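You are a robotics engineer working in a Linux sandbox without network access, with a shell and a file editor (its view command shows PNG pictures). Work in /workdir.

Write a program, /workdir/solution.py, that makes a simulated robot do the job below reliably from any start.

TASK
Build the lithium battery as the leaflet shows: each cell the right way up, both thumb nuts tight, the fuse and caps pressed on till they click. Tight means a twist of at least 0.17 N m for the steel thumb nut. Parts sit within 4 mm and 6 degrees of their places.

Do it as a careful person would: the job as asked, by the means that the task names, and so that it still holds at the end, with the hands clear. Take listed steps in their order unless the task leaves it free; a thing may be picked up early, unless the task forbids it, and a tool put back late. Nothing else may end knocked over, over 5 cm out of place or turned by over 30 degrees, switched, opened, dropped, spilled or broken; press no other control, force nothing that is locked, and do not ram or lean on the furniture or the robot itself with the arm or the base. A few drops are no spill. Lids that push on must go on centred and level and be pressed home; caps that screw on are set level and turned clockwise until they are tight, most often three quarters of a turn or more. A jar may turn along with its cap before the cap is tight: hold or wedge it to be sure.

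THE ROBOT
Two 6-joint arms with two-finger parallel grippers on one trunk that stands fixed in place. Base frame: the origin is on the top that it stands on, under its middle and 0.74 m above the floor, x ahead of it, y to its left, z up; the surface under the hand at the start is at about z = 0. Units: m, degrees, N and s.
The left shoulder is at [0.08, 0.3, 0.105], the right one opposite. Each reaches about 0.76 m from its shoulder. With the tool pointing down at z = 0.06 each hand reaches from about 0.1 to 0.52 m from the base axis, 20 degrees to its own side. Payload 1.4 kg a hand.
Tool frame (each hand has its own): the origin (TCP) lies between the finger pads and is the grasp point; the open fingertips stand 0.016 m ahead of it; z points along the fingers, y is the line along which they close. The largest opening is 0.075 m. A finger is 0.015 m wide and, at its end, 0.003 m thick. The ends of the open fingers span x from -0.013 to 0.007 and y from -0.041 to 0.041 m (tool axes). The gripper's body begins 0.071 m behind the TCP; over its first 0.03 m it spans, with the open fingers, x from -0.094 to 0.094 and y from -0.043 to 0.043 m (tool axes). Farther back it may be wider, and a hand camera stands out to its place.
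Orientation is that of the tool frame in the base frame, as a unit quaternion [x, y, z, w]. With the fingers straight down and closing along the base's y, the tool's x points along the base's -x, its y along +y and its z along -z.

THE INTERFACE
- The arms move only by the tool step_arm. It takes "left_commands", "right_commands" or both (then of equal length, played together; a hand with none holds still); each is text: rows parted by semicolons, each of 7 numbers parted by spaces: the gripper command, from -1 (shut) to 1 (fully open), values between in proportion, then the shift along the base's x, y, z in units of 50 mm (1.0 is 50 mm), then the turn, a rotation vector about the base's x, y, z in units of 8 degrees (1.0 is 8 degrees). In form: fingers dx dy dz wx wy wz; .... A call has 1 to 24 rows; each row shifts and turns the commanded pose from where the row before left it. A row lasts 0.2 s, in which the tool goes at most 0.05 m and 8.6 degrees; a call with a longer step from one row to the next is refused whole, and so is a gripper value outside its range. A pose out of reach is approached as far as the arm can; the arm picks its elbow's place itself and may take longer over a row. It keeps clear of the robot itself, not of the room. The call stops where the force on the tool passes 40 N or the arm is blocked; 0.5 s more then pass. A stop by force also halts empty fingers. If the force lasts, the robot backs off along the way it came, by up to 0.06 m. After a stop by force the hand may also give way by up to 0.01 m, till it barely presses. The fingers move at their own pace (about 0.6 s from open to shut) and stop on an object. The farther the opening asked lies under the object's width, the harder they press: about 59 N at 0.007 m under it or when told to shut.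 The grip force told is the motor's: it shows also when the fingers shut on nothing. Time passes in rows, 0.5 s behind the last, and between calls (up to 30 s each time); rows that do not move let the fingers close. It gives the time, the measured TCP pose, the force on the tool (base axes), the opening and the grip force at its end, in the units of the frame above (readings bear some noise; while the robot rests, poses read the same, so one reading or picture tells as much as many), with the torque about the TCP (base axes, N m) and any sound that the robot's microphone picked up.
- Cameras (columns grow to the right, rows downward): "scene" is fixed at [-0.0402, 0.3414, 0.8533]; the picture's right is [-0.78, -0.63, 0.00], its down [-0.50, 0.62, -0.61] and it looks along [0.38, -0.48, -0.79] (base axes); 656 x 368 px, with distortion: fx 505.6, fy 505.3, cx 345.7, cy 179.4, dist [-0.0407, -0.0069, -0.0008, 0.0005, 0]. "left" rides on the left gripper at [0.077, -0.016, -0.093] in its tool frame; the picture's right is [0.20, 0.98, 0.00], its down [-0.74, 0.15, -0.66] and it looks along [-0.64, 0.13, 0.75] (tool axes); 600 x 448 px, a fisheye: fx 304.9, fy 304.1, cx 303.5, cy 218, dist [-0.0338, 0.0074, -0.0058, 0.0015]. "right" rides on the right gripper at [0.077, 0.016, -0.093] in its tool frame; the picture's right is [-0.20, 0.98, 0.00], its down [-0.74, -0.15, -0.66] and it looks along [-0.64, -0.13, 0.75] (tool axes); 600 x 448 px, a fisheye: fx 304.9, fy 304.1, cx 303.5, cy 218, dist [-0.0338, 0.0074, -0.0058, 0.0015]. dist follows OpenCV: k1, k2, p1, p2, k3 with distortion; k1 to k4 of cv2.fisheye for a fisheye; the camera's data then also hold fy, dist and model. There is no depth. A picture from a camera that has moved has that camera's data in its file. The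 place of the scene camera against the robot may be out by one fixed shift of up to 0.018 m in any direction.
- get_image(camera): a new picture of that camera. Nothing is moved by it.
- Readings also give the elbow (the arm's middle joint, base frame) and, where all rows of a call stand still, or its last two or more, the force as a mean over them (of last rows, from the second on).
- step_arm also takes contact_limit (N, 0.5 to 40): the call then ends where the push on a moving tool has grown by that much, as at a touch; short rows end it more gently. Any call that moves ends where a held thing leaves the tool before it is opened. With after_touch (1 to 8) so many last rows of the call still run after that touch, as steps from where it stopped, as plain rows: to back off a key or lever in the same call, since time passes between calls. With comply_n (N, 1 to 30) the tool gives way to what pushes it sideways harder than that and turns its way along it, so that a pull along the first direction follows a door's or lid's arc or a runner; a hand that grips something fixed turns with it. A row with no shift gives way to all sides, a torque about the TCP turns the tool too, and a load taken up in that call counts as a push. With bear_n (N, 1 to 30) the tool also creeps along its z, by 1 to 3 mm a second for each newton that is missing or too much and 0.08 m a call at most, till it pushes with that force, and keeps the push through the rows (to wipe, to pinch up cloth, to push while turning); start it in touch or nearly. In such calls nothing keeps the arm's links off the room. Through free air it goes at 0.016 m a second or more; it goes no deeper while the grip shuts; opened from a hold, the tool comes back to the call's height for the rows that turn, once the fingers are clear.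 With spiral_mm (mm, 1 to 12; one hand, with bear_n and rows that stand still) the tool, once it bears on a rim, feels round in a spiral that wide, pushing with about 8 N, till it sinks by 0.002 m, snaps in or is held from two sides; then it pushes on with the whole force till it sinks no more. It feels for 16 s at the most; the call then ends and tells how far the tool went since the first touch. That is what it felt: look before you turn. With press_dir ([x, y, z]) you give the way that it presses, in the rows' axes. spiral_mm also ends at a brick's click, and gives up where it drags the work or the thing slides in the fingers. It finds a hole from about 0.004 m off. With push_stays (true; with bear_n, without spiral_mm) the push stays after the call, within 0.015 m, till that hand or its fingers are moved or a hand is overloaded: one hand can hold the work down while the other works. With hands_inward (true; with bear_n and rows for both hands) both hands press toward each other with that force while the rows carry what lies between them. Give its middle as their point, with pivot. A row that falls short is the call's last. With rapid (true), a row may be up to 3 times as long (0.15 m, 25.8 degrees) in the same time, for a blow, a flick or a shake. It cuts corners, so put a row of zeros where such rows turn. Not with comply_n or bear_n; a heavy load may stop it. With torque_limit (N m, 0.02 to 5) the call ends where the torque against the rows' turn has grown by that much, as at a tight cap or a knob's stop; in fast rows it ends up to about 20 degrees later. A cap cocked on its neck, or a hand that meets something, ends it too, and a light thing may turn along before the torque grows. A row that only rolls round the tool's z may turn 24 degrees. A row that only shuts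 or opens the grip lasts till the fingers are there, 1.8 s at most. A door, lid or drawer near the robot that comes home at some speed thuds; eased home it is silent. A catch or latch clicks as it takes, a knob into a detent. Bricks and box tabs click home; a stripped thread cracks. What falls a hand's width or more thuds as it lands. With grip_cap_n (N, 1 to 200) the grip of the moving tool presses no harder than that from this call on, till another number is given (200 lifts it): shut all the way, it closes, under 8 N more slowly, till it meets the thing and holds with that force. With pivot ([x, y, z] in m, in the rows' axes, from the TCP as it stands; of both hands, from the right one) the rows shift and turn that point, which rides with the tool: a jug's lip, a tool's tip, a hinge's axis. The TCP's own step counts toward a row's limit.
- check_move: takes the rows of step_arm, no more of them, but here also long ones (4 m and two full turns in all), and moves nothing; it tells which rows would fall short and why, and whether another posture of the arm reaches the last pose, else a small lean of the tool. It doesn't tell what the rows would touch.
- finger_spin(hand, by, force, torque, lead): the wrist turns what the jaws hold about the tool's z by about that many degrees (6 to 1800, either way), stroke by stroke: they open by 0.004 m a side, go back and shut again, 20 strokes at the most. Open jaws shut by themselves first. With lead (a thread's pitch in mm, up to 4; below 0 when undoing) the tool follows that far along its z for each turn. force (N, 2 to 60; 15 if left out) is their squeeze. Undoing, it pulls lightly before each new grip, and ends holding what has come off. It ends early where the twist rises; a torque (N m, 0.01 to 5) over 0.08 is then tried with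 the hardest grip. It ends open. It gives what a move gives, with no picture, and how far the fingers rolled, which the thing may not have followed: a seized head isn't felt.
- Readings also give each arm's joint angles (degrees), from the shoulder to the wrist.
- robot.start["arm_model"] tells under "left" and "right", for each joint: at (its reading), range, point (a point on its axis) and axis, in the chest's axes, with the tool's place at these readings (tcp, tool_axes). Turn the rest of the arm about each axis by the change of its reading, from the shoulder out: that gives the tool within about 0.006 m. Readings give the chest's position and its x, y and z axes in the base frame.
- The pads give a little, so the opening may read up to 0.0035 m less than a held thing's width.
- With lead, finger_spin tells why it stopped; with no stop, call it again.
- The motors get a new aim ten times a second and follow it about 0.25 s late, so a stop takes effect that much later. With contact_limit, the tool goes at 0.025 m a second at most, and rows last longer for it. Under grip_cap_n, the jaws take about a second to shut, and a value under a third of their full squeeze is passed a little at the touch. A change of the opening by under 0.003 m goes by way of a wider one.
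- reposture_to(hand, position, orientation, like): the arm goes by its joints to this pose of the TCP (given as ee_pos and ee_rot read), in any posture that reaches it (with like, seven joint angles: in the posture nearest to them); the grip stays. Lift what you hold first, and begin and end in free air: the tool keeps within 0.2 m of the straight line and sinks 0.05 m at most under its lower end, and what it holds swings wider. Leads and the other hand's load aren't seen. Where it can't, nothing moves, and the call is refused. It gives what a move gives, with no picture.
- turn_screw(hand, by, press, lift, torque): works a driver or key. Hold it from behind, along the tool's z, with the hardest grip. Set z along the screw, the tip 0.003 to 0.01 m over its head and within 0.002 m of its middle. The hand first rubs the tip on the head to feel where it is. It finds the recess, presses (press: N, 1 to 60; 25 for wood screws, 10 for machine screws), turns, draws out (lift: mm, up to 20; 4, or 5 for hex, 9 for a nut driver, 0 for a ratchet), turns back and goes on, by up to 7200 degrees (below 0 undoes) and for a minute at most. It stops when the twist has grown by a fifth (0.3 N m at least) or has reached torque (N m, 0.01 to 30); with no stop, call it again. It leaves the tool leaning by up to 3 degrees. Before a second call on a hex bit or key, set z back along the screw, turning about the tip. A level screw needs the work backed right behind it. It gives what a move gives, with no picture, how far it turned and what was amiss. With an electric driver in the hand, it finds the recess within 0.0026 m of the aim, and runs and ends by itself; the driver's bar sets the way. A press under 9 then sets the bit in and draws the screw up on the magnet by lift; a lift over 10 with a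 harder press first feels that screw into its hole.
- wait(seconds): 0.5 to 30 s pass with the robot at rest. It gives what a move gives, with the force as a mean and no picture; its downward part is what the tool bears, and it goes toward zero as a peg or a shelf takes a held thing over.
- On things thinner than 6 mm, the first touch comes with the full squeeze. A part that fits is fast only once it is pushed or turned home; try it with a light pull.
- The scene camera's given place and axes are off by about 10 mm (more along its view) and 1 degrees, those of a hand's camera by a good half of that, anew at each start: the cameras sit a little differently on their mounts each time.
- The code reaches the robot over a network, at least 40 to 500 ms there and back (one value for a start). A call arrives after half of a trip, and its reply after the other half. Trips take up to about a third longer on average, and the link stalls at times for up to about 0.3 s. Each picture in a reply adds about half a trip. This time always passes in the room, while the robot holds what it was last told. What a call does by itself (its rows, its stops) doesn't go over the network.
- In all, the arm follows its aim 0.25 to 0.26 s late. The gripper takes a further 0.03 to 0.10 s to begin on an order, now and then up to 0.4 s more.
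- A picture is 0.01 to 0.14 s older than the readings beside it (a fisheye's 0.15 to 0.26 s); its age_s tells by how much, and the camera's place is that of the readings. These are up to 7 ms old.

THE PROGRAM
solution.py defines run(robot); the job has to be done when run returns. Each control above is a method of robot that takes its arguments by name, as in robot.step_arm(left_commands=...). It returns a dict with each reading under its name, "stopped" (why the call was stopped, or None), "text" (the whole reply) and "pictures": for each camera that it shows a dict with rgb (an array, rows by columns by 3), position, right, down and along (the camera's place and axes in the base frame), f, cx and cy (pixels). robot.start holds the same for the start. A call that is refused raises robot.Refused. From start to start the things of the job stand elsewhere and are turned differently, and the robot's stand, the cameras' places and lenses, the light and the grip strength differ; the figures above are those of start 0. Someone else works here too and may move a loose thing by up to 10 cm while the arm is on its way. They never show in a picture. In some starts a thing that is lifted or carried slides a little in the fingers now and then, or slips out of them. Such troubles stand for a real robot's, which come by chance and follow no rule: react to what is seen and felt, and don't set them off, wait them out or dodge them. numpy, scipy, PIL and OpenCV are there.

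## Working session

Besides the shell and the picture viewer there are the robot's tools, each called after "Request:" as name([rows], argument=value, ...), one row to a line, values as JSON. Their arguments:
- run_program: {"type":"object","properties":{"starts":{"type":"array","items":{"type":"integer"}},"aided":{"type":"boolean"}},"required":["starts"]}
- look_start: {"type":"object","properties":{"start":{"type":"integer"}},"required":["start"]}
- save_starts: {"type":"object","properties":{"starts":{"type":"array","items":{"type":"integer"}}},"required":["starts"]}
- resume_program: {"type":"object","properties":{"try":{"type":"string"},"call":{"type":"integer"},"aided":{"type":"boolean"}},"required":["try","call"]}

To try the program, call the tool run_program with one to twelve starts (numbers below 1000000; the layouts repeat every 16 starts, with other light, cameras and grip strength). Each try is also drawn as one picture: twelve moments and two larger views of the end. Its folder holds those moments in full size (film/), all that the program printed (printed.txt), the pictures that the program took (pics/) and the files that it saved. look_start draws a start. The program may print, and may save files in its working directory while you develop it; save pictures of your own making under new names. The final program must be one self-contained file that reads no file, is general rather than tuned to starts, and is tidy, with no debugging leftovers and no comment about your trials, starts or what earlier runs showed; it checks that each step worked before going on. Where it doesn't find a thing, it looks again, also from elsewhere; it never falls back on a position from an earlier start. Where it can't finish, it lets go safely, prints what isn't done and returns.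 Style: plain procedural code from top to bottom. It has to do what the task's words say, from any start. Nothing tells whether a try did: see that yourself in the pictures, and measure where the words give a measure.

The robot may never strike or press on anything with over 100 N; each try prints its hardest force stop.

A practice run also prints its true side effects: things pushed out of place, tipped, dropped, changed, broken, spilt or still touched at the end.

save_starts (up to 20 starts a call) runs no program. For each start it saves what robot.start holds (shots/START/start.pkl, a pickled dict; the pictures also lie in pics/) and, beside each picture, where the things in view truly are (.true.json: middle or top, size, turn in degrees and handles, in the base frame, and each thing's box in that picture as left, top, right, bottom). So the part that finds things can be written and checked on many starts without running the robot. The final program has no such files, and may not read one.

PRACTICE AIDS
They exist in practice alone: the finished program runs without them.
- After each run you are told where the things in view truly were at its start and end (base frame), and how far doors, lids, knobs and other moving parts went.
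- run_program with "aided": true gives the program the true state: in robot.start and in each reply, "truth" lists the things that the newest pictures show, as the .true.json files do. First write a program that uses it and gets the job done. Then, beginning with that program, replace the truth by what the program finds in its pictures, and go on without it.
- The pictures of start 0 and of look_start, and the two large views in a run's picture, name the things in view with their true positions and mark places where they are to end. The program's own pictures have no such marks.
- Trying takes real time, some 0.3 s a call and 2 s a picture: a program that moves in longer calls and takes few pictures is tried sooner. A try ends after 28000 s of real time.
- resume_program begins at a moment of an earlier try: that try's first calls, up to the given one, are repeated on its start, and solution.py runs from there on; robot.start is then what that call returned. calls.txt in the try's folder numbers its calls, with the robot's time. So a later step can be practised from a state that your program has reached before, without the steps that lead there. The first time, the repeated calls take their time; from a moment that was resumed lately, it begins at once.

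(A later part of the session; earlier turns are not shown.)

View /workdir/v/a.png

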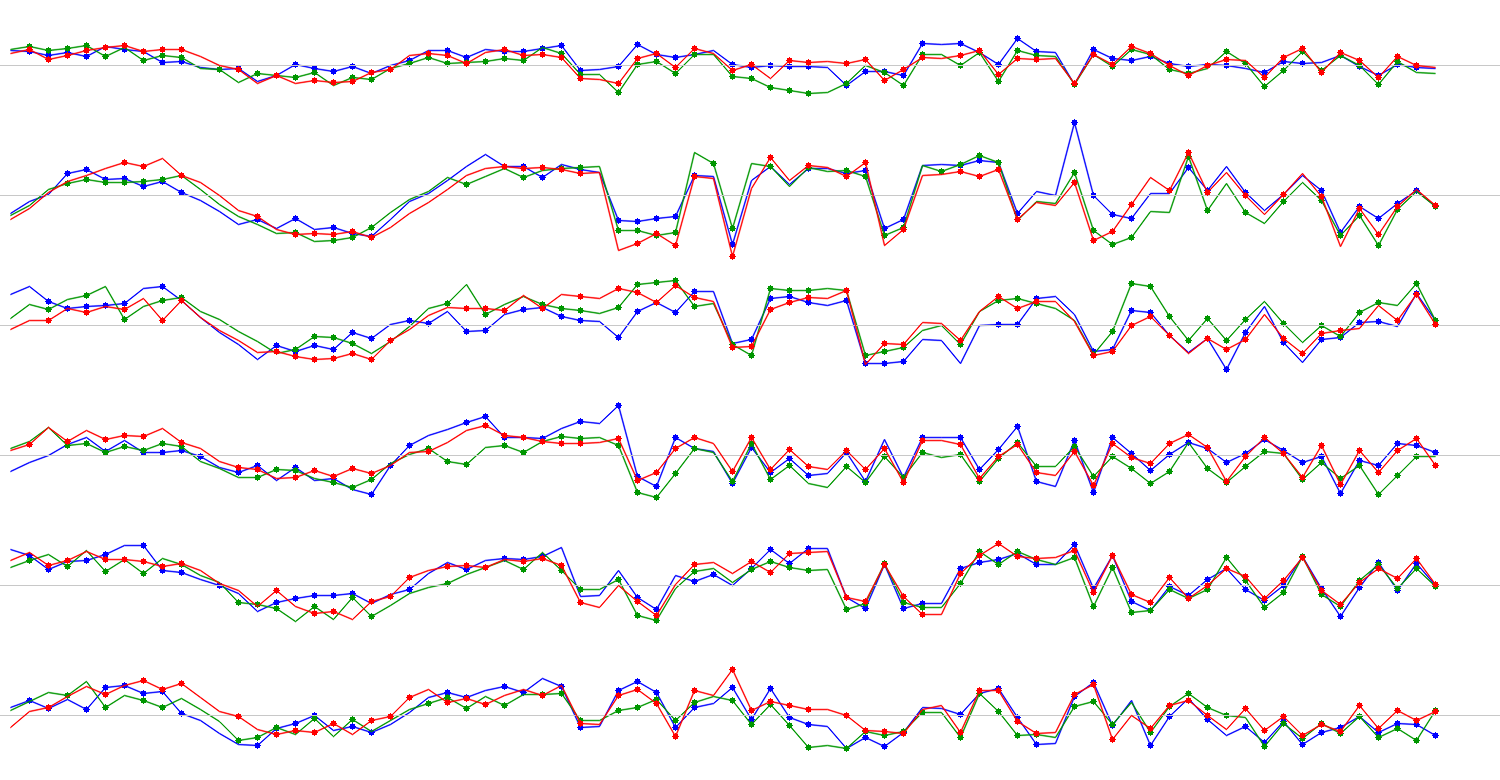

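```bash
cd /workdir && ls && cat dev/base.py
```

```text
dev
pics
runs
shots
solution.py
start0
v
import numpy as np, pickle, time, cv2
from scipy.spatial.transform import Rotation as Rot
np.set_printoptions(suppress=True,linewidth=200,precision=4)
DOWN=np.diag([-1.,1,-1])
SIDE={'left':1,'right':-1}
L1,L2,L3,L4,CRANK,BEND=0.264,0.2522,0.074,0.1663,0.044,np.radians(13.76)
QLO=np.radians([-148,-88,2,-88,-88,-118]);QHI=np.radians([148,118,175,88,88,118])
def rx(a): c,s=np.cos(a),np.sin(a); return np.array([[1,0,0],[0,c,-s],[0,s,c]])
def ry(a): c,s=np.cos(a),np.sin(a); return np.array([[c,0,s],[0,1,0],[-s,0,c]])
def rz(a): c,s=np.cos(a),np.sin(a); return np.array([[c,-s,0],[s,c,0],[0,0,1]])
def T(R=np.eye(3),p=(0,0,0)):
    M=np.eye(4);M[:3,:3]=R;M[:3,3]=p;return M
inv=np.linalg.inv
rad=np.radians
def fk(h,q):
    R=rz(q[0]);p=np.array([0.06,0.3*SIDE[h],0.105])+R[:,0]*0.02
    p=p+L1*(R@ry(q[1]))[:,2]+L2*(R@ry(q[1]+q[2]-BEND))[:,2]
    R=R@ry(q[1]+q[2]+q[3]);p=p+L3*R[:,2]
    R=R@rx(q[4])@rz(q[5])
    return T(R,p+R@[CRANK,0,L4])
def ik(h,M):
    R=M[:3,:3];w=M[:3,3]-R@[CRANK,0,L4]-[0.06,0.3*SIDE[h],0.105]
    q0=np.arctan2(w[1],w[0]);A=rz(-q0)@R
    q4=-np.arcsin(A[1,2]);pitch=np.arctan2(A[0,2],A[2,2])%(2*np.pi);q5=np.arctan2(A[1,0],A[1,1])
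    r=np.hypot(w[0],w[1])-0.02-L3*np.sin(pitch);z=w[2]-L3*np.cos(pitch)
    c=(r*r+z*z-L1**2-L2**2)/(2*L1*L2)
    if abs(c)>1: return None
    e=np.arccos(c);q1=np.arctan2(r,z)-np.arctan2(L2*np.sin(e),L1+L2*c)
    return np.array([q0,q1,e+BEND,pitch-q1-e-BEND,q4,q5])
def margin(h,M):
    q=ik(h,M)
    return -1 if q is None else np.degrees(min((q-QLO).min(),(QHI-q).min(),q[2]-BEND-0.1))
def readq(r,h):
    a=np.array(r[h+'_joint angles'])[[0,1,3,4,5,6]]-[0,0,0,0,90,0]
    return rad(a*([-1,1,1,1,-1,-1] if h=='left' else 1))
def pose(r,h): return T(Rot.from_quat(r[h+'_ee_rot']).as_matrix(),r[h+'_ee_pos'])
def tool(p,yaw,tilt=0,roll=0): return T(rz(rad(yaw))@ry(rad(-tilt))@rx(rad(roll))@DOWN,p)
def camT(c): return T(np.array([c['right'],c['down'],c['along']]).T,c['position'])
def proj(c,P):
    "camera-frame points to pixels"
    P=np.asarray(P,float);k=c['dist']
    if c['model']=='fisheye':
        r=np.hypot(P[...,0],P[...,1])+1e-12;t=np.arctan2(r,P[...,2]);t2=t*t
        s=t*(1+t2*(k[0]+t2*(k[1]+t2*(k[2]+t2*k[3]))))/r
        x,y=P[...,0]*s,P[...,1]*s
    else:
        a,b=P[...,0]/P[...,2],P[...,1]/P[...,2];r2=a*a+b*b;s=1+r2*(k[0]+r2*(k[1]+r2*k[4]))
        x=a*s+2*k[2]*a*b+k[3]*(r2+2*a*a);y=b*s+k[2]*(r2+2*b*b)+2*k[3]*a*b
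    return np.stack([c['f']*x+c['cx'],c['fy']*y+c['cy']],-1)
def rays(c,uv):
    uv=np.asarray(uv,float).reshape(-1,1,2);K=np.array([[c['f'],0,c['cx']],[0,c['fy'],c['cy']],[0,0,1]])
    d=np.array(c['dist'],float)
    n=(cv2.fisheye.undistortPoints(uv,K,d) if c['model']=='fisheye' else cv2.undistortPoints(uv,K,d)).reshape(-1,2)
    n=np.c_[n,np.ones(len(n))];return n/np.linalg.norm(n,axis=1)[:,None]
def ap(M,P): return np.asarray(P,float)@M[:3,:3].T+M[:3,3]
def onplane(c,uv,z,M=None):
    M=camT(c) if M is None else M
    d=rays(c,uv)@M[:3,:3].T;return M[:3,3]+d*((z-M[2,3])/d[:,2])[:,None]
def rv(R): return Rot.from_matrix(R).as_rotvec()
def rm(w): return Rot.from_rotvec(w).as_matrix()
class Arm:
    def __init__(s,robot):
        s.robot=robot;s.r=robot.start;s.cmd={h:pose(s.r,h) for h in SIDE};s.g={h:1 for h in SIDE};s.log=[]
    def move(s,h,*Ms,g=None,v=0.04,still=0,**k):
        if g is not None: s.g[h]=g
        rows=[]
        for M in Ms:
            dp=M[:3,3]-s.cmd[h][:3,3];w=np.degrees(rv(M[:3,:3]@s.cmd[h][:3,:3].T))
            n=int(max(1,np.ceil(np.linalg.norm(dp)/v),np.ceil(np.linalg.norm(w)/8)))
            rows+=[' '.join(f'{x:.5f}' for x in [s.g[h],*(dp/n/0.05),*(w/n/8)])]*n
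            s.cmd[h]=M
        rows+=[f'{s.g[h]:.4f} 0 0 0 0 0 0']*still
        for i in range(0,len(rows),24):
            s.r=s.robot.step_arm(**{h+'_commands':';'.join(rows[i:i+24])},**k)
            if s.r['stopped']: print('STOP',s.r['stopped']); s.cmd[h]=pose(s.r,h); break
        return s.r
    def err(s,h):
        M=pose(s.r,h);return np.round((M[:3,3]-s.cmd[h][:3,3])*1000,1),np.round(np.degrees(rv(M[:3,:3]@s.cmd[h][:3,:3].T)),1)
    def pic(s,c,tag=''):
        r=s.robot.get_image(camera=c);p=r['pictures'][c]
        s.log.append(dict(cam=c,pic=p,r={k:v for k,v in s.r.items() if k not in('pictures',)},truth=r.get('truth'),tag=tag,cmd=dict(s.cmd)))
        return p
    def save(s): pickle.dump(s.log,open('log.pkl','wb'))
```

```bash
cd /workdir && cat dev/fit0.py && cat dev/sheet.py && cat dev/e2.py
```

```text
# dev photogrammetry: parametric edge models, multi-picture fit
from base import *
from scipy.optimize import least_squares
from scipy.ndimage import map_coordinates
def seg(a,b,step=0.004,trim=0.002):
    a,b=np.array(a,float),np.array(b,float);L=np.linalg.norm(b-a);n=max(2,int(round(L/step)))
    return a,b,n
def line(a,b,n):
    a,b=np.array(a,float),np.array(b,float);s=(np.arange(n)+0.5)/n*0.94+0.03
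    return np.c_[a+s[:,None]*(b-a),np.tile((b-a)/np.linalg.norm(b-a),(n,1))]
def circ(x,y,z,r,n=24):
    t=np.arange(n)*2*np.pi/n
    return np.c_[x+r*np.cos(t),y+r*np.sin(t),np.full(n,z),-np.sin(t),np.cos(t),np.zeros(n)]
def rect(x,y,z,sx,sy,nx=8,ny=8):
    c=[(x-sx/2,y-sy/2,z),(x+sx/2,y-sy/2,z),(x+sx/2,y+sy/2,z),(x-sx/2,y+sy/2,z)]
    return np.vstack([line(c[i],c[(i+1)%4],(nx,ny)[i%2]) for i in range(4)])
def sil(x,y,z0,z1,r,eye,n=6):
    d=np.array([eye[0]-x,eye[1]-y]);D=np.linalg.norm(d);a=np.arctan2(d[1],d[0]);b=np.arccos(min(r/D,1))
    return np.vstack([line((x+r*np.cos(a+s*b),y+r*np.sin(a+s*b),z0),(x+r*np.cos(a+s*b),y+r*np.sin(a+s*b),z1),n) for s in(-1,1)])
def occl(P,eye,solids):
    "solids: ('b',x,y,z0,z1,sx,sy) or ('c',x,y,z0,z1,r)"
    d=eye-P;hid=np.zeros(len(P),bool);e=0.0004
    for s in solids:
        with np.errstate(all='ignore'):
            tz=np.sort(np.c_[(s[3]+e-P[:,2])/d[:,2],(s[4]-e-P[:,2])/d[:,2]],1)
            if s[0]=='b':
                tx=np.sort(np.c_[(s[1]-s[5]/2+e-P[:,0])/d[:,0],(s[1]+s[5]/2-e-P[:,0])/d[:,0]],1)
                ty=np.sort(np.c_[(s[2]-s[6]/2+e-P[:,1])/d[:,1],(s[2]+s[6]/2-e-P[:,1])/d[:,1]],1)
                t0=np.maximum(tx[:,0],ty[:,0]);t1=np.minimum(tx[:,1],ty[:,1])
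            else:
                o=P[:,:2]-s[1:3];A=(d[:,:2]**2).sum(1);B=(o*d[:,:2]).sum(1);C=(o*o).sum(1)-(s[5]-e)**2
                q=np.sqrt(B*B-A*C);t0=(-B-q)/A;t1=(-B+q)/A
            hid|=np.maximum(np.maximum(t0,tz[:,0]),0)<np.minimum(np.minimum(t1,tz[:,1]),1)
    return hid
def ex(x): return T(rm(x[3:6]),x[:3])
def uvn(c,M,E):
    P=ap(M,E[:,:3]);u=proj(c,P);t=proj(c,P+E[:,3:6]@M[:3,:3].T*1e-4)-u
    t/=np.linalg.norm(t,axis=1)[:,None]+1e-12
    return u,np.c_[t[:,1],-t[:,0]]
def prep(c): return cv2.GaussianBlur((c['rgb'].astype(np.float32)/255+0.01)**2.2,(0,0),0.5)
def search(im,u,n,R,sig):
    s=np.arange(-R-1,R+1.01,0.25);t=np.c_[-n[:,1],n[:,0]]
    pr=0
    for k in(-1,0,1):
        xy=(u[:,None]+s[None,:,None]*n[:,None]+k*t[:,None]).astype(np.float32)
        pr=pr+cv2.remap(im,xy[...,0],xy[...,1],cv2.INTER_CUBIC,borderMode=cv2.BORDER_REPLICATE)/3
    g=np.linalg.norm(pr[:,4:]-pr[:,:-4],axis=2);s=s[2:-2];nm=0.4/np.sqrt(np.maximum(pr[:,2:-2].mean(2),0)+0.01)
    pk=(g[:,1:-1]>=g[:,:-2])&(g[:,1:-1]>g[:,2:])
    gn=(g*nm)[:,1:-1];sc=pk*np.minimum(gn,0.08+0.2*gn)*np.exp(-0.5*(s[1:-1]/sig)**2);j=sc.argmax(1)+1;i=np.arange(len(u))
    a,b,cc=g[i,j-1],g[i,j],g[i,j+1]
    return s[j]+0.25*np.clip(0.5*(a-cc)/(a-2*b+cc-1e-9),-1,1),b*nm[i,j]*(sc.max(1)>0)
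def inview(c,u,mask=None):
    ok=(u[:,0]>4)&(u[:,0]<595)&(u[:,1]>4)&(u[:,1]<443)&(np.hypot(u[:,0]-c['cx'],u[:,1]-c['cy'])<300)
    if mask is not None:
        v=np.clip(u.round().astype(int),0,[599,447]);ok&=~mask[v[:,1],v[:,0]]
    return ok
def coarse(c,M,model,par,R=40,mask=None):
    im=prep(c)**0.25;gx=cv2.Sobel(im,-1,1,0);gy=cv2.Sobel(im,-1,0,1)
    best=(-1,)
    for roll in (-4,-2,0,2,4):
      for sc in (-0.01,0,0.01):
        M1=T(rz(rad(roll)),[0,0,sc])@M
        eye=inv(M1)[:3,3];E,S=model(par,eye);E=E[~occl(E[:,:3],eye,S)];u,n=uvn(c,M1,E);ok=inview(c,u,mask);u,n=u[ok],n[ok]
        acc=np.zeros((2*R+1,2*R+1),np.float32)
        gxp=np.pad(gx,((R,R),(R,R),(0,0)));gyp=np.pad(gy,((R,R),(R,R),(0,0)))
        for (x,y),m in zip(u.round().astype(int),n):
            acc+=np.minimum(np.abs(gxp[y:y+2*R+1,x:x+2*R+1]*m[0]+gyp[y:y+2*R+1,x:x+2*R+1]*m[1]).sum(2),0.6)
        acc=cv2.GaussianBlur(acc,(0,0),1)/len(u);j=np.unravel_index(acc.argmax(),acc.shape)
        if acc[j]>best[0]: best=(acc[j],M1,u.mean(0),np.array([j[1]-R,j[0]-R]))
    _,M1,u0,d=best;a,b=rays(c,[u0,u0+d]);return T(rm(np.cross(a,b)))@M1
def fit(cs,Ms,model,par,free=(),masks=None,sched=(8,5,3,2,2),prior=(0.01,0.05),upr=None):
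    Ms=list(Ms);ims=[prep(c) for c in cs];par=dict(par);masks=masks or [None]*len(cs)
    for R in sched:
        obs=[]
        for c,M,im,mk in zip(cs,Ms,ims,masks):
            eye=inv(M)[:3,3];E,S=model(par,eye);u,n=uvn(c,M,E);ok=~occl(E[:,:3],eye,S)&inview(c,u,mk)
            d,g=search(im,u,n,R,R*0.7);ok&=g>0.012;obs.append((ok,u+d[:,None]*n,n,np.minimum(g/0.05,1)**.5,eye))
        def f(x):
            p=dict(par);p.update({k:par[k]+x[i]*1e-3 for i,k in enumerate(free)});r=[]
            for k,(c,M,(ok,v,n,w,eye)) in enumerate(zip(cs,Ms,obs)):
                y=x[len(free)+6*k:][:6]*1e-3;E,_=model(p,eye)
                r.append((((proj(c,ap(M@ex(y),E[ok,:3]))-v[ok])*n[ok]).sum(1))*w[ok]);r.append(y/np.repeat(prior,3)*0.3)
            r.append(x[:len(free)]*0.02)
            return np.concatenate(r)
        s=least_squares(f,np.zeros(len(free)+6*len(cs)),loss='cauchy',f_scale=R/5,max_nfev=8,diff_step=None)
        par.update({k:par[k]+s.x[i]*1e-3 for i,k in enumerate(free)})
        Ms=[M@ex(s.x[len(free)+6*k:][:6]*1e-3) for k,M in enumerate(Ms)]
    return Ms,par,np.median(np.abs(s.fun))
def draw(c,M,model,par,s=3,pad=25):
    eye=inv(M)[:3,3];E,S=model(par,eye);E=E[~occl(E[:,:3],eye,S)];u,n=uvn(c,M,E);u=u[inview(c,u)]
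    im=cv2.resize((255*(c['rgb']/255.)**0.7).astype(np.uint8),None,fx=s,fy=s,interpolation=cv2.INTER_CUBIC)
    for p in (u+0.5)*s-0.5: cv2.circle(im,tuple((p*16).round().astype(int)),20,(0,255,0),-1,cv2.LINE_AA,4)
    a=np.maximum(u.min(0)-pad,0).astype(int)*s;b=(u.max(0)+pad).astype(int)*s
    return im[a[1]:b[1],a[0]:b[0]][::-1,::-1]
def ortho(c,M,z,xr,yr,res=0.0002):
    X,Y=np.meshgrid(np.arange(xr[0],xr[1],res),np.arange(yr[1],yr[0],-res))
    u=proj(c,ap(M,np.stack([X,Y,np.full_like(X,z)],-1))).astype(np.float32)
    return cv2.remap(c['rgb'],u[...,0],u[...,1],cv2.INTER_CUBIC)
def holder(p,eye):
    H=p['H'];E=[rect(0,0,H,p['sx'],p['sy'],30,16),rect(0,0,0,p['sx'],p['sy'],30,16)];S=[('b',0,0,0,H,p['sx'],p['sy'])]
    for i in range(4):
        for j in (-1,1): E.append(circ((i-1.5)*p['px'],j*p['py']/2,H,p['r']))
    for s in(-1,1):
        E.append(sil(s*p['rx'],0,H,0.111,p['rr'],eye,12));S.append(('c',s*p['rx'],0,H,0.113,p['rr']))
    return np.vstack(E),S
HP=dict(H=0.026,sx=0.1941,sy=0.0947,px=0.036,py=0.044,r=0.01655,rx=0.0861,rr=0.0029)

def slab(p,eye):
    H=p['H'];return np.vstack([rect(0,0,H,p['sx'],p['sy'],30,16),rect(0,0,0,p['sx'],p['sy'],30,16)]),[('b',0,0,0,H,p['sx'],p['sy'])]
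def truthT(e,name,k=0):
    t=[t for t in e['truth'] if name in t['name']][k];return T(rz(rad(t['yaw'])),t['centre'][:2]+[t['foot_top_z'][0]])
def grid(im,xr,yr,res,st=0.01):
    im=(255*(im/255.)**0.7).astype(np.uint8)
    for x in np.arange(np.ceil(xr[0]/st),xr[1]/st)*st:
        for y in np.arange(np.ceil(yr[0]/st),yr[1]/st)*st:
            cv2.circle(im,(int(round((x-xr[0])/res)),int(round((yr[1]-y)/res))),2 if abs(x)<1e-6 or abs(y)<1e-6 else 1,(0,255,255),-1)
    return im
def boxe(x,y,z0,z1,sx,sy,nx=8,ny=8,nz=3):
    E=[rect(x,y,z1,sx,sy,nx,ny),rect(x,y,z0,sx,sy,nx,ny)]
    if nz: E+=[line((x+a*sx/2,y+b*sy/2,z0),(x+a*sx/2,y+b*sy/2,z1),nz) for a in(-1,1) for b in(-1,1)]
    return np.vstack(E)
def frame(p,eye):
    H=p['H'];E=[boxe(0,0,0,H,p['sx'],p['sy'],30,16,0),rect(0,0,H,p['wm'],p['wy'],14,14)]
    for s in(-1,1): E+=[rect(s*0.054,0,H,p['wt'],p['wy'],6,14),circ(s*p['rx'],0,H,p['rh'],12)]
    return np.vstack(E),[('b',0,0,0,H,p['sx'],p['sy'])]
FP=dict(H=0.009,sx=0.195,sy=0.095,wm=0.0596,wt=0.0236,wy=0.0636,rx=0.086,rh=0.0039)
def cover(p,eye):
    H=p['H'];E=[boxe(0,0,0,H,p['sx'],p['sy'],30,16,0),rect(0,p['hy'],p['hz'],p['hx'],p['hw'],12,4),rect(0,p['hy'],H,p['hx'],p['hw'],12,4),rect(0,p['ky'],p['kz'],p['kx'],p['kw'],8,8),rect(0,p['ky'],H,p['kx'],p['kw'],8,8),rect(0,p['ky'],p['kz'],p['ix'],p['iy'],8,8),
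      rect(0.054,p['my'],H,0.014,0.0035,5,2)]
    for s in(-1,1): E+=[circ(s*0.054,p['py'],H,p['pr'],24),circ(s*0.086,0,H,p['rh'],12)]
    return np.vstack(E),[('b',0,0,0,H,p['sx'],p['sy']),('b',0,p['hy'],H,p['hz'],p['hx'],p['hw']),('b',0,p['ky'],H,p['kz'],p['kx'],p['kw'])]
CP=dict(H=0.013,sx=0.195,sy=0.095,hy=0.025,hz=0.031,hx=0.05,hw=0.012,ky=-0.02,kz=0.021,kx=0.028,kw=0.022,ix=0.023,iy=0.017,my=-0.0345,py=-0.012,pr=0.0094,rh=0.0039)
FP.update(H=0.0085,sx=0.1953,sy=0.0955,wm=0.06,wt=0.024,wy=0.064,rh=0.004)
CP.update(H=0.015,sx=0.1955,sy=0.0955,hy=0.024,hz=0.031,hx=0.052,hw=0.012,ky=-0.02,kz=0.023,kx=0.028,kw=0.023,ix=0.023,iy=0.018,my=-0.035,py=-0.012,pr=0.0095,rh=0.004)
MOUNT={'right':T(rm(rad([-29.51,-36.21,96.79])),[0.0775,0.0161,-0.0935])}
_m=np.diag([1,-1,1,1.]);MOUNT['left']=_m@MOUNT['right']@np.diag([-1,1,1,1.])
def qpic(h,c): return ik(h,camT(c)@inv(MOUNT[h]))
def lever(h,q):
    "gravity levers of joints 1,2,3,4 (rough)"
    a1=q[1];a2=q[1]+q[2]-BEND;a3=a2+BEND+q[3]
    w=np.sin(a3)*(0.074+0.07*np.cos(q[4]))*1.0
    t2=w+L2*np.sin(a2)*1.9;t1=t2+L1*np.sin(a1)*3.0
    return np.array([0,t1,t2,w,-0.07*np.cos(a3)*np.sin(q[4]),0])*9.8
def fingers(p,eye,w):
    E=[]
    for s in(-1,1):
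        v=lambda x,t,z:(x,s*(w/2+t),z)
        inner=s*eye[1]<w/2-0.003
        E+=[line(v(p['xa'],p['ta'],0.014),v(p['xc'],p['tc'],p['zc']),10),line(v(p['xc'],p['tc'],p['zc']),v(p['xd'],p['td'],-0.048),10)]
        E.append(line(v(p['xt'],0.0006,0.016),v(p['xt'],0.0019,0.016),4))
        if inner and w>0.012: E+=[line(v(p['xb'],0,0.013),v(p['xe'],0,-0.012),10),line(v(p['xe'],0,-0.012),v(p['xf'],0,-0.04),10),line(v(0.004,0,p['zb']),v(-0.004,0,p['zb']),5)]
        else: E+=[line(v(p['xi'],p['ti'],0.013),v(p['xj'],p['tj'],-0.03),10)]*(1 if w>0.005 and s*eye[1]>w/2-0.003 else 0)
    return np.vstack(E),[]
GP=dict(xa=0.0065,ta=0.0026,xt=0.006,xc=0.0076,tc=0.0075,zc=-0.012,xd=0.008,td=0.022,xb=-0.007,xe=-0.026,xf=-0.044,zb=0.016,xi=0.0065,ti=0,xj=0.007,tj=0)
GP.update({'xa': 7.6e-3, 'ta': 2.75e-3, 'xt': 6.9e-3, 'xc': 8.5e-3, 'tc': 6.8e-3, 'zc': -12.8e-3, 'xd': 9.5e-3, 'td': 20.3e-3, 'xb': -7.9e-3, 'xe': -26.3e-3, 'xf': -45.2e-3, 'zb': 16.1e-3, 'xi': 7.3e-3, 'ti': -0.45e-3, 'xj': -9.9e-3, 'tj': -0.2e-3})
def elev(c,M,xr,zr,res=0.0001):
    "picture on the upright plane through the part's axis that faces the camera"
    eye=inv(M)[:3,3];d=np.array([-eye[1],eye[0],0]);d/=np.linalg.norm(d)
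    X,Z=np.meshgrid(np.arange(xr[0],xr[1],res),np.arange(zr[1],zr[0],-res))
    u=proj(c,ap(M,X[...,None]*d+Z[...,None]*np.array([0,0,1.]))).astype(np.float32)
    return cv2.remap(c['rgb'],u[...,0],u[...,1],cv2.INTER_CUBIC)
def cyle(x,y,z0,z1,r,eye,n=24,bottom=True):
    return np.vstack([circ(x,y,z1,r,n),sil(x,y,z0,z1,r,eye,6)]+[circ(x,y,z0,r,n)]*bottom)
def cell(p,eye): return np.vstack([cyle(0,0,p['z0'],p['z1'],p['r'],eye),circ(0,0,p['zt'],p['rt']),circ(0,0,p['za'],p['r']),circ(0,0,p['zb'],p['r'])]),[('c',0,0,p['z0'],p['z1'],p['r'])]
LP=dict(r=0.016,z0=0.001,z1=0.069,zt=0.07,rt=0.008,za=0.007,zb=0.063)
def nut(p,eye): return np.vstack([cyle(0,0,p['z0'],p['z1'],p['r'],eye),circ(0,0,p['z1'],p['rt'],12)]),[('c',0,0,p['z0'],p['z1'],p['r'])]
NP=dict(r=0.0115,z0=0.004,z1=0.017,rt=0.0035)
def cap(p,eye): return np.vstack([cyle(0,0,0,p['z1'],p['r'],eye)]),[('c',0,0,0,p['z1'],p['r'])]
KP=dict(r=0.01,z1=0.018)
def fuse(p,eye): return np.vstack([boxe(0,0,0,p['z1'],p['sx'],p['sy'],6,6,6),rect(0,0,p['z1'],p['lx'],p['ly'],5,5)]),[('b',0,0,0,p['z1'],p['sx'],p['sy'])]
UP=dict(sx=0.022,sy=0.017,z1=0.026,lx=0.019,ly=0.013)
def term(p,eye): return np.vstack([boxe(0,0,0,p['t'],p['sx'],p['sy'],6,14,0),cyle(0,p['y'],p['t'],p['z1'],p['r'],eye,16),sil(0,p['y'],p['z1'],p['z2']-0.002,p['r2'],eye,4)]),[('b',0,0,0,p['t'],p['sx'],p['sy']),('c',0,p['y'],p['t'],p['z1'],p['r']),('c',0,p['y'],p['z1'],p['z2'],p['r2'])]
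TP=dict(sx=0.022,sy=0.062,t=0.002,y=-0.012,r=0.007,z1=0.026,r2=0.004,z2=0.038)
def wide(p,eye): return np.vstack([boxe(0,0,0,p['t'],p['sx'],p['sy'],14,14,0),rect(p['x'],p['y'],p['tg'],p['gx'],p['gy'],10,8),boxe(p['x'],p['y'],p['tg'],p['z1'],p['bx'],p['by'],8,4,3)]),[('b',0,0,0,p['t'],p['sx'],p['sy']),('b',p['x'],p['y'],p['tg'],p['z1'],p['bx'],p['by'])]
WP=dict(sx=0.058,sy=0.062,t=0.002,tg=0.004,gx=0.04,gy=0.026,bx=0.028,by=0.014,z1=0.017,x=0,y=0)
import sys,pickle,cv2,numpy as np
def sheet(ims,cols,out,scale=1,labels=None):
    ims=[cv2.resize(np.ascontiguousarray(i),None,fx=scale,fy=scale,interpolation=cv2.INTER_AREA if scale<1 else cv2.INTER_CUBIC) for i in ims]
    H=max(i.shape[0] for i in ims);W=max(i.shape[1] for i in ims)
    rows=(len(ims)+cols-1)//cols;S=np.zeros((rows*H,cols*W,3),np.uint8)
    for k,i in enumerate(ims):
        if i.ndim==2: i=np.dstack([i]*3)
        i=i.copy()
        if labels: cv2.putText(i,str(labels[k]),(3,16),0,0.55,(255,255,0),2)
        S[k//cols*H:k//cols*H+i.shape[0],k%cols*W:k%cols*W+i.shape[1]]=i
    cv2.imwrite(out,S[...,::-1])
if __name__=='__main__':
    L=pickle.load(open(sys.argv[1]+'/log.pkl','rb'));idx=eval(sys.argv[2]);cols=int(sys.argv[3]);sc=float(sys.argv[4])
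    idx=[i for i in idx if i<len(L)]
    sheet([L[i]['pic']['rgb'][::-1,::-1] if L[i]['cam']!='scene' else L[i]['pic']['rgb'] for i in idx],cols,'/workdir/v/a.png',sc,[f"{i} {L[i]['tag']}" for i in idx])
def run(robot):
    a=Arm(robot)
    def best(h,p,yaw):
        for t in range(0,45,2):
            if margin(h,tool(p,yaw,t))>3: return tool(p,yaw,t)
        return None
    def go(h,p,yaw,tag):
        M=best(h,p,yaw)
        if M is None: print('skip',tag); return
        a.move(h,M,still=2); a.pic(h,tag)
    a.move('left',tool([0.33,0.33,0.18],0,10))
    h='right'
    a.move(h,tool([0.36,-0.3,0.17],0,10))
    for p,yaw in [((0.36,-0.33,0.17),-25),((0.22,-0.33,0.16),-25),((0.23,-0.27,0.165),0),((0.36,-0.28,0.17),0),((0.36,-0.12,0.17),10),((0.22,-0.12,0.165),10),((0.22,0.02,0.165),20),((0.35,0.02,0.17),30),((0.34,-0.1,0.16),70),((0.33,-0.2,0.165),-50)]:
        go(h,p,yaw,'R')
    a.move(h,tool([0.2,-0.33,0.17],-10,10),g=-1)
    a.pic(h,'shut');a.pic('scene','scene')
    h='left'
    for p,yaw in [((0.36,0.2,0.17),0),((0.22,0.15,0.165),-10),((0.25,0.03,0.165),-25),((0.36,0.03,0.17),-35)]:
        go(h,p,yaw,'L')
    a.save()
```

View /workdir/start0/pics/000_scene.png

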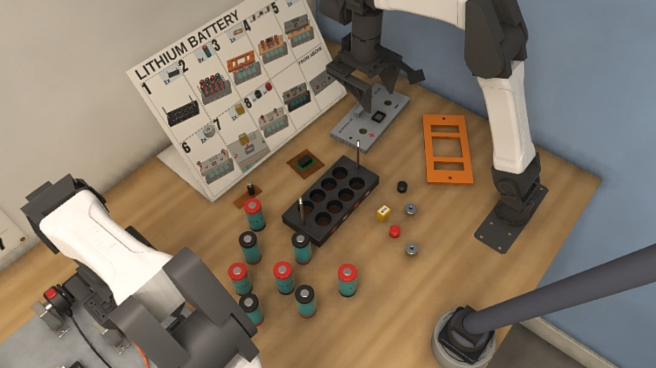

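```bash
cd /workdir && python3 dev/sheet.py runs/008_start32 "range(16)" 4 0.8 && ls runs && cat runs/008_start32/calls.txt | head -20
```

```text
002_start0
003_start4
004_start4
005_start0
006_start4
007_start16
007_start17
007_start18
007_start19
007_start21
007_start22
007_start23
007_start24
008_start25
008_start27
008_start28
008_start29
008_start30
008_start31
008_start32
008_start33
008_start34
008_start35
008_start38
008_start40
009_start0
009_start1
009_start2
1 1.2 s step_arm
2 2.1 s step_arm
3 3.9 s step_arm
4 4.0 s get_image
5 5.8 s step_arm
6 5.8 s get_image
7 7.6 s step_arm
8 7.7 s get_image
9 9.4 s step_arm
10 9.5 s get_image
11 11.5 s step_arm
12 11.6 s get_image
13 13.3 s step_arm
14 13.4 s get_image
15 15.2 s step_arm
16 15.3 s get_image
17 17.1 s step_arm
18 17.1 s get_image
19 19.3 s step_arm
20 19.4 s get_image
```

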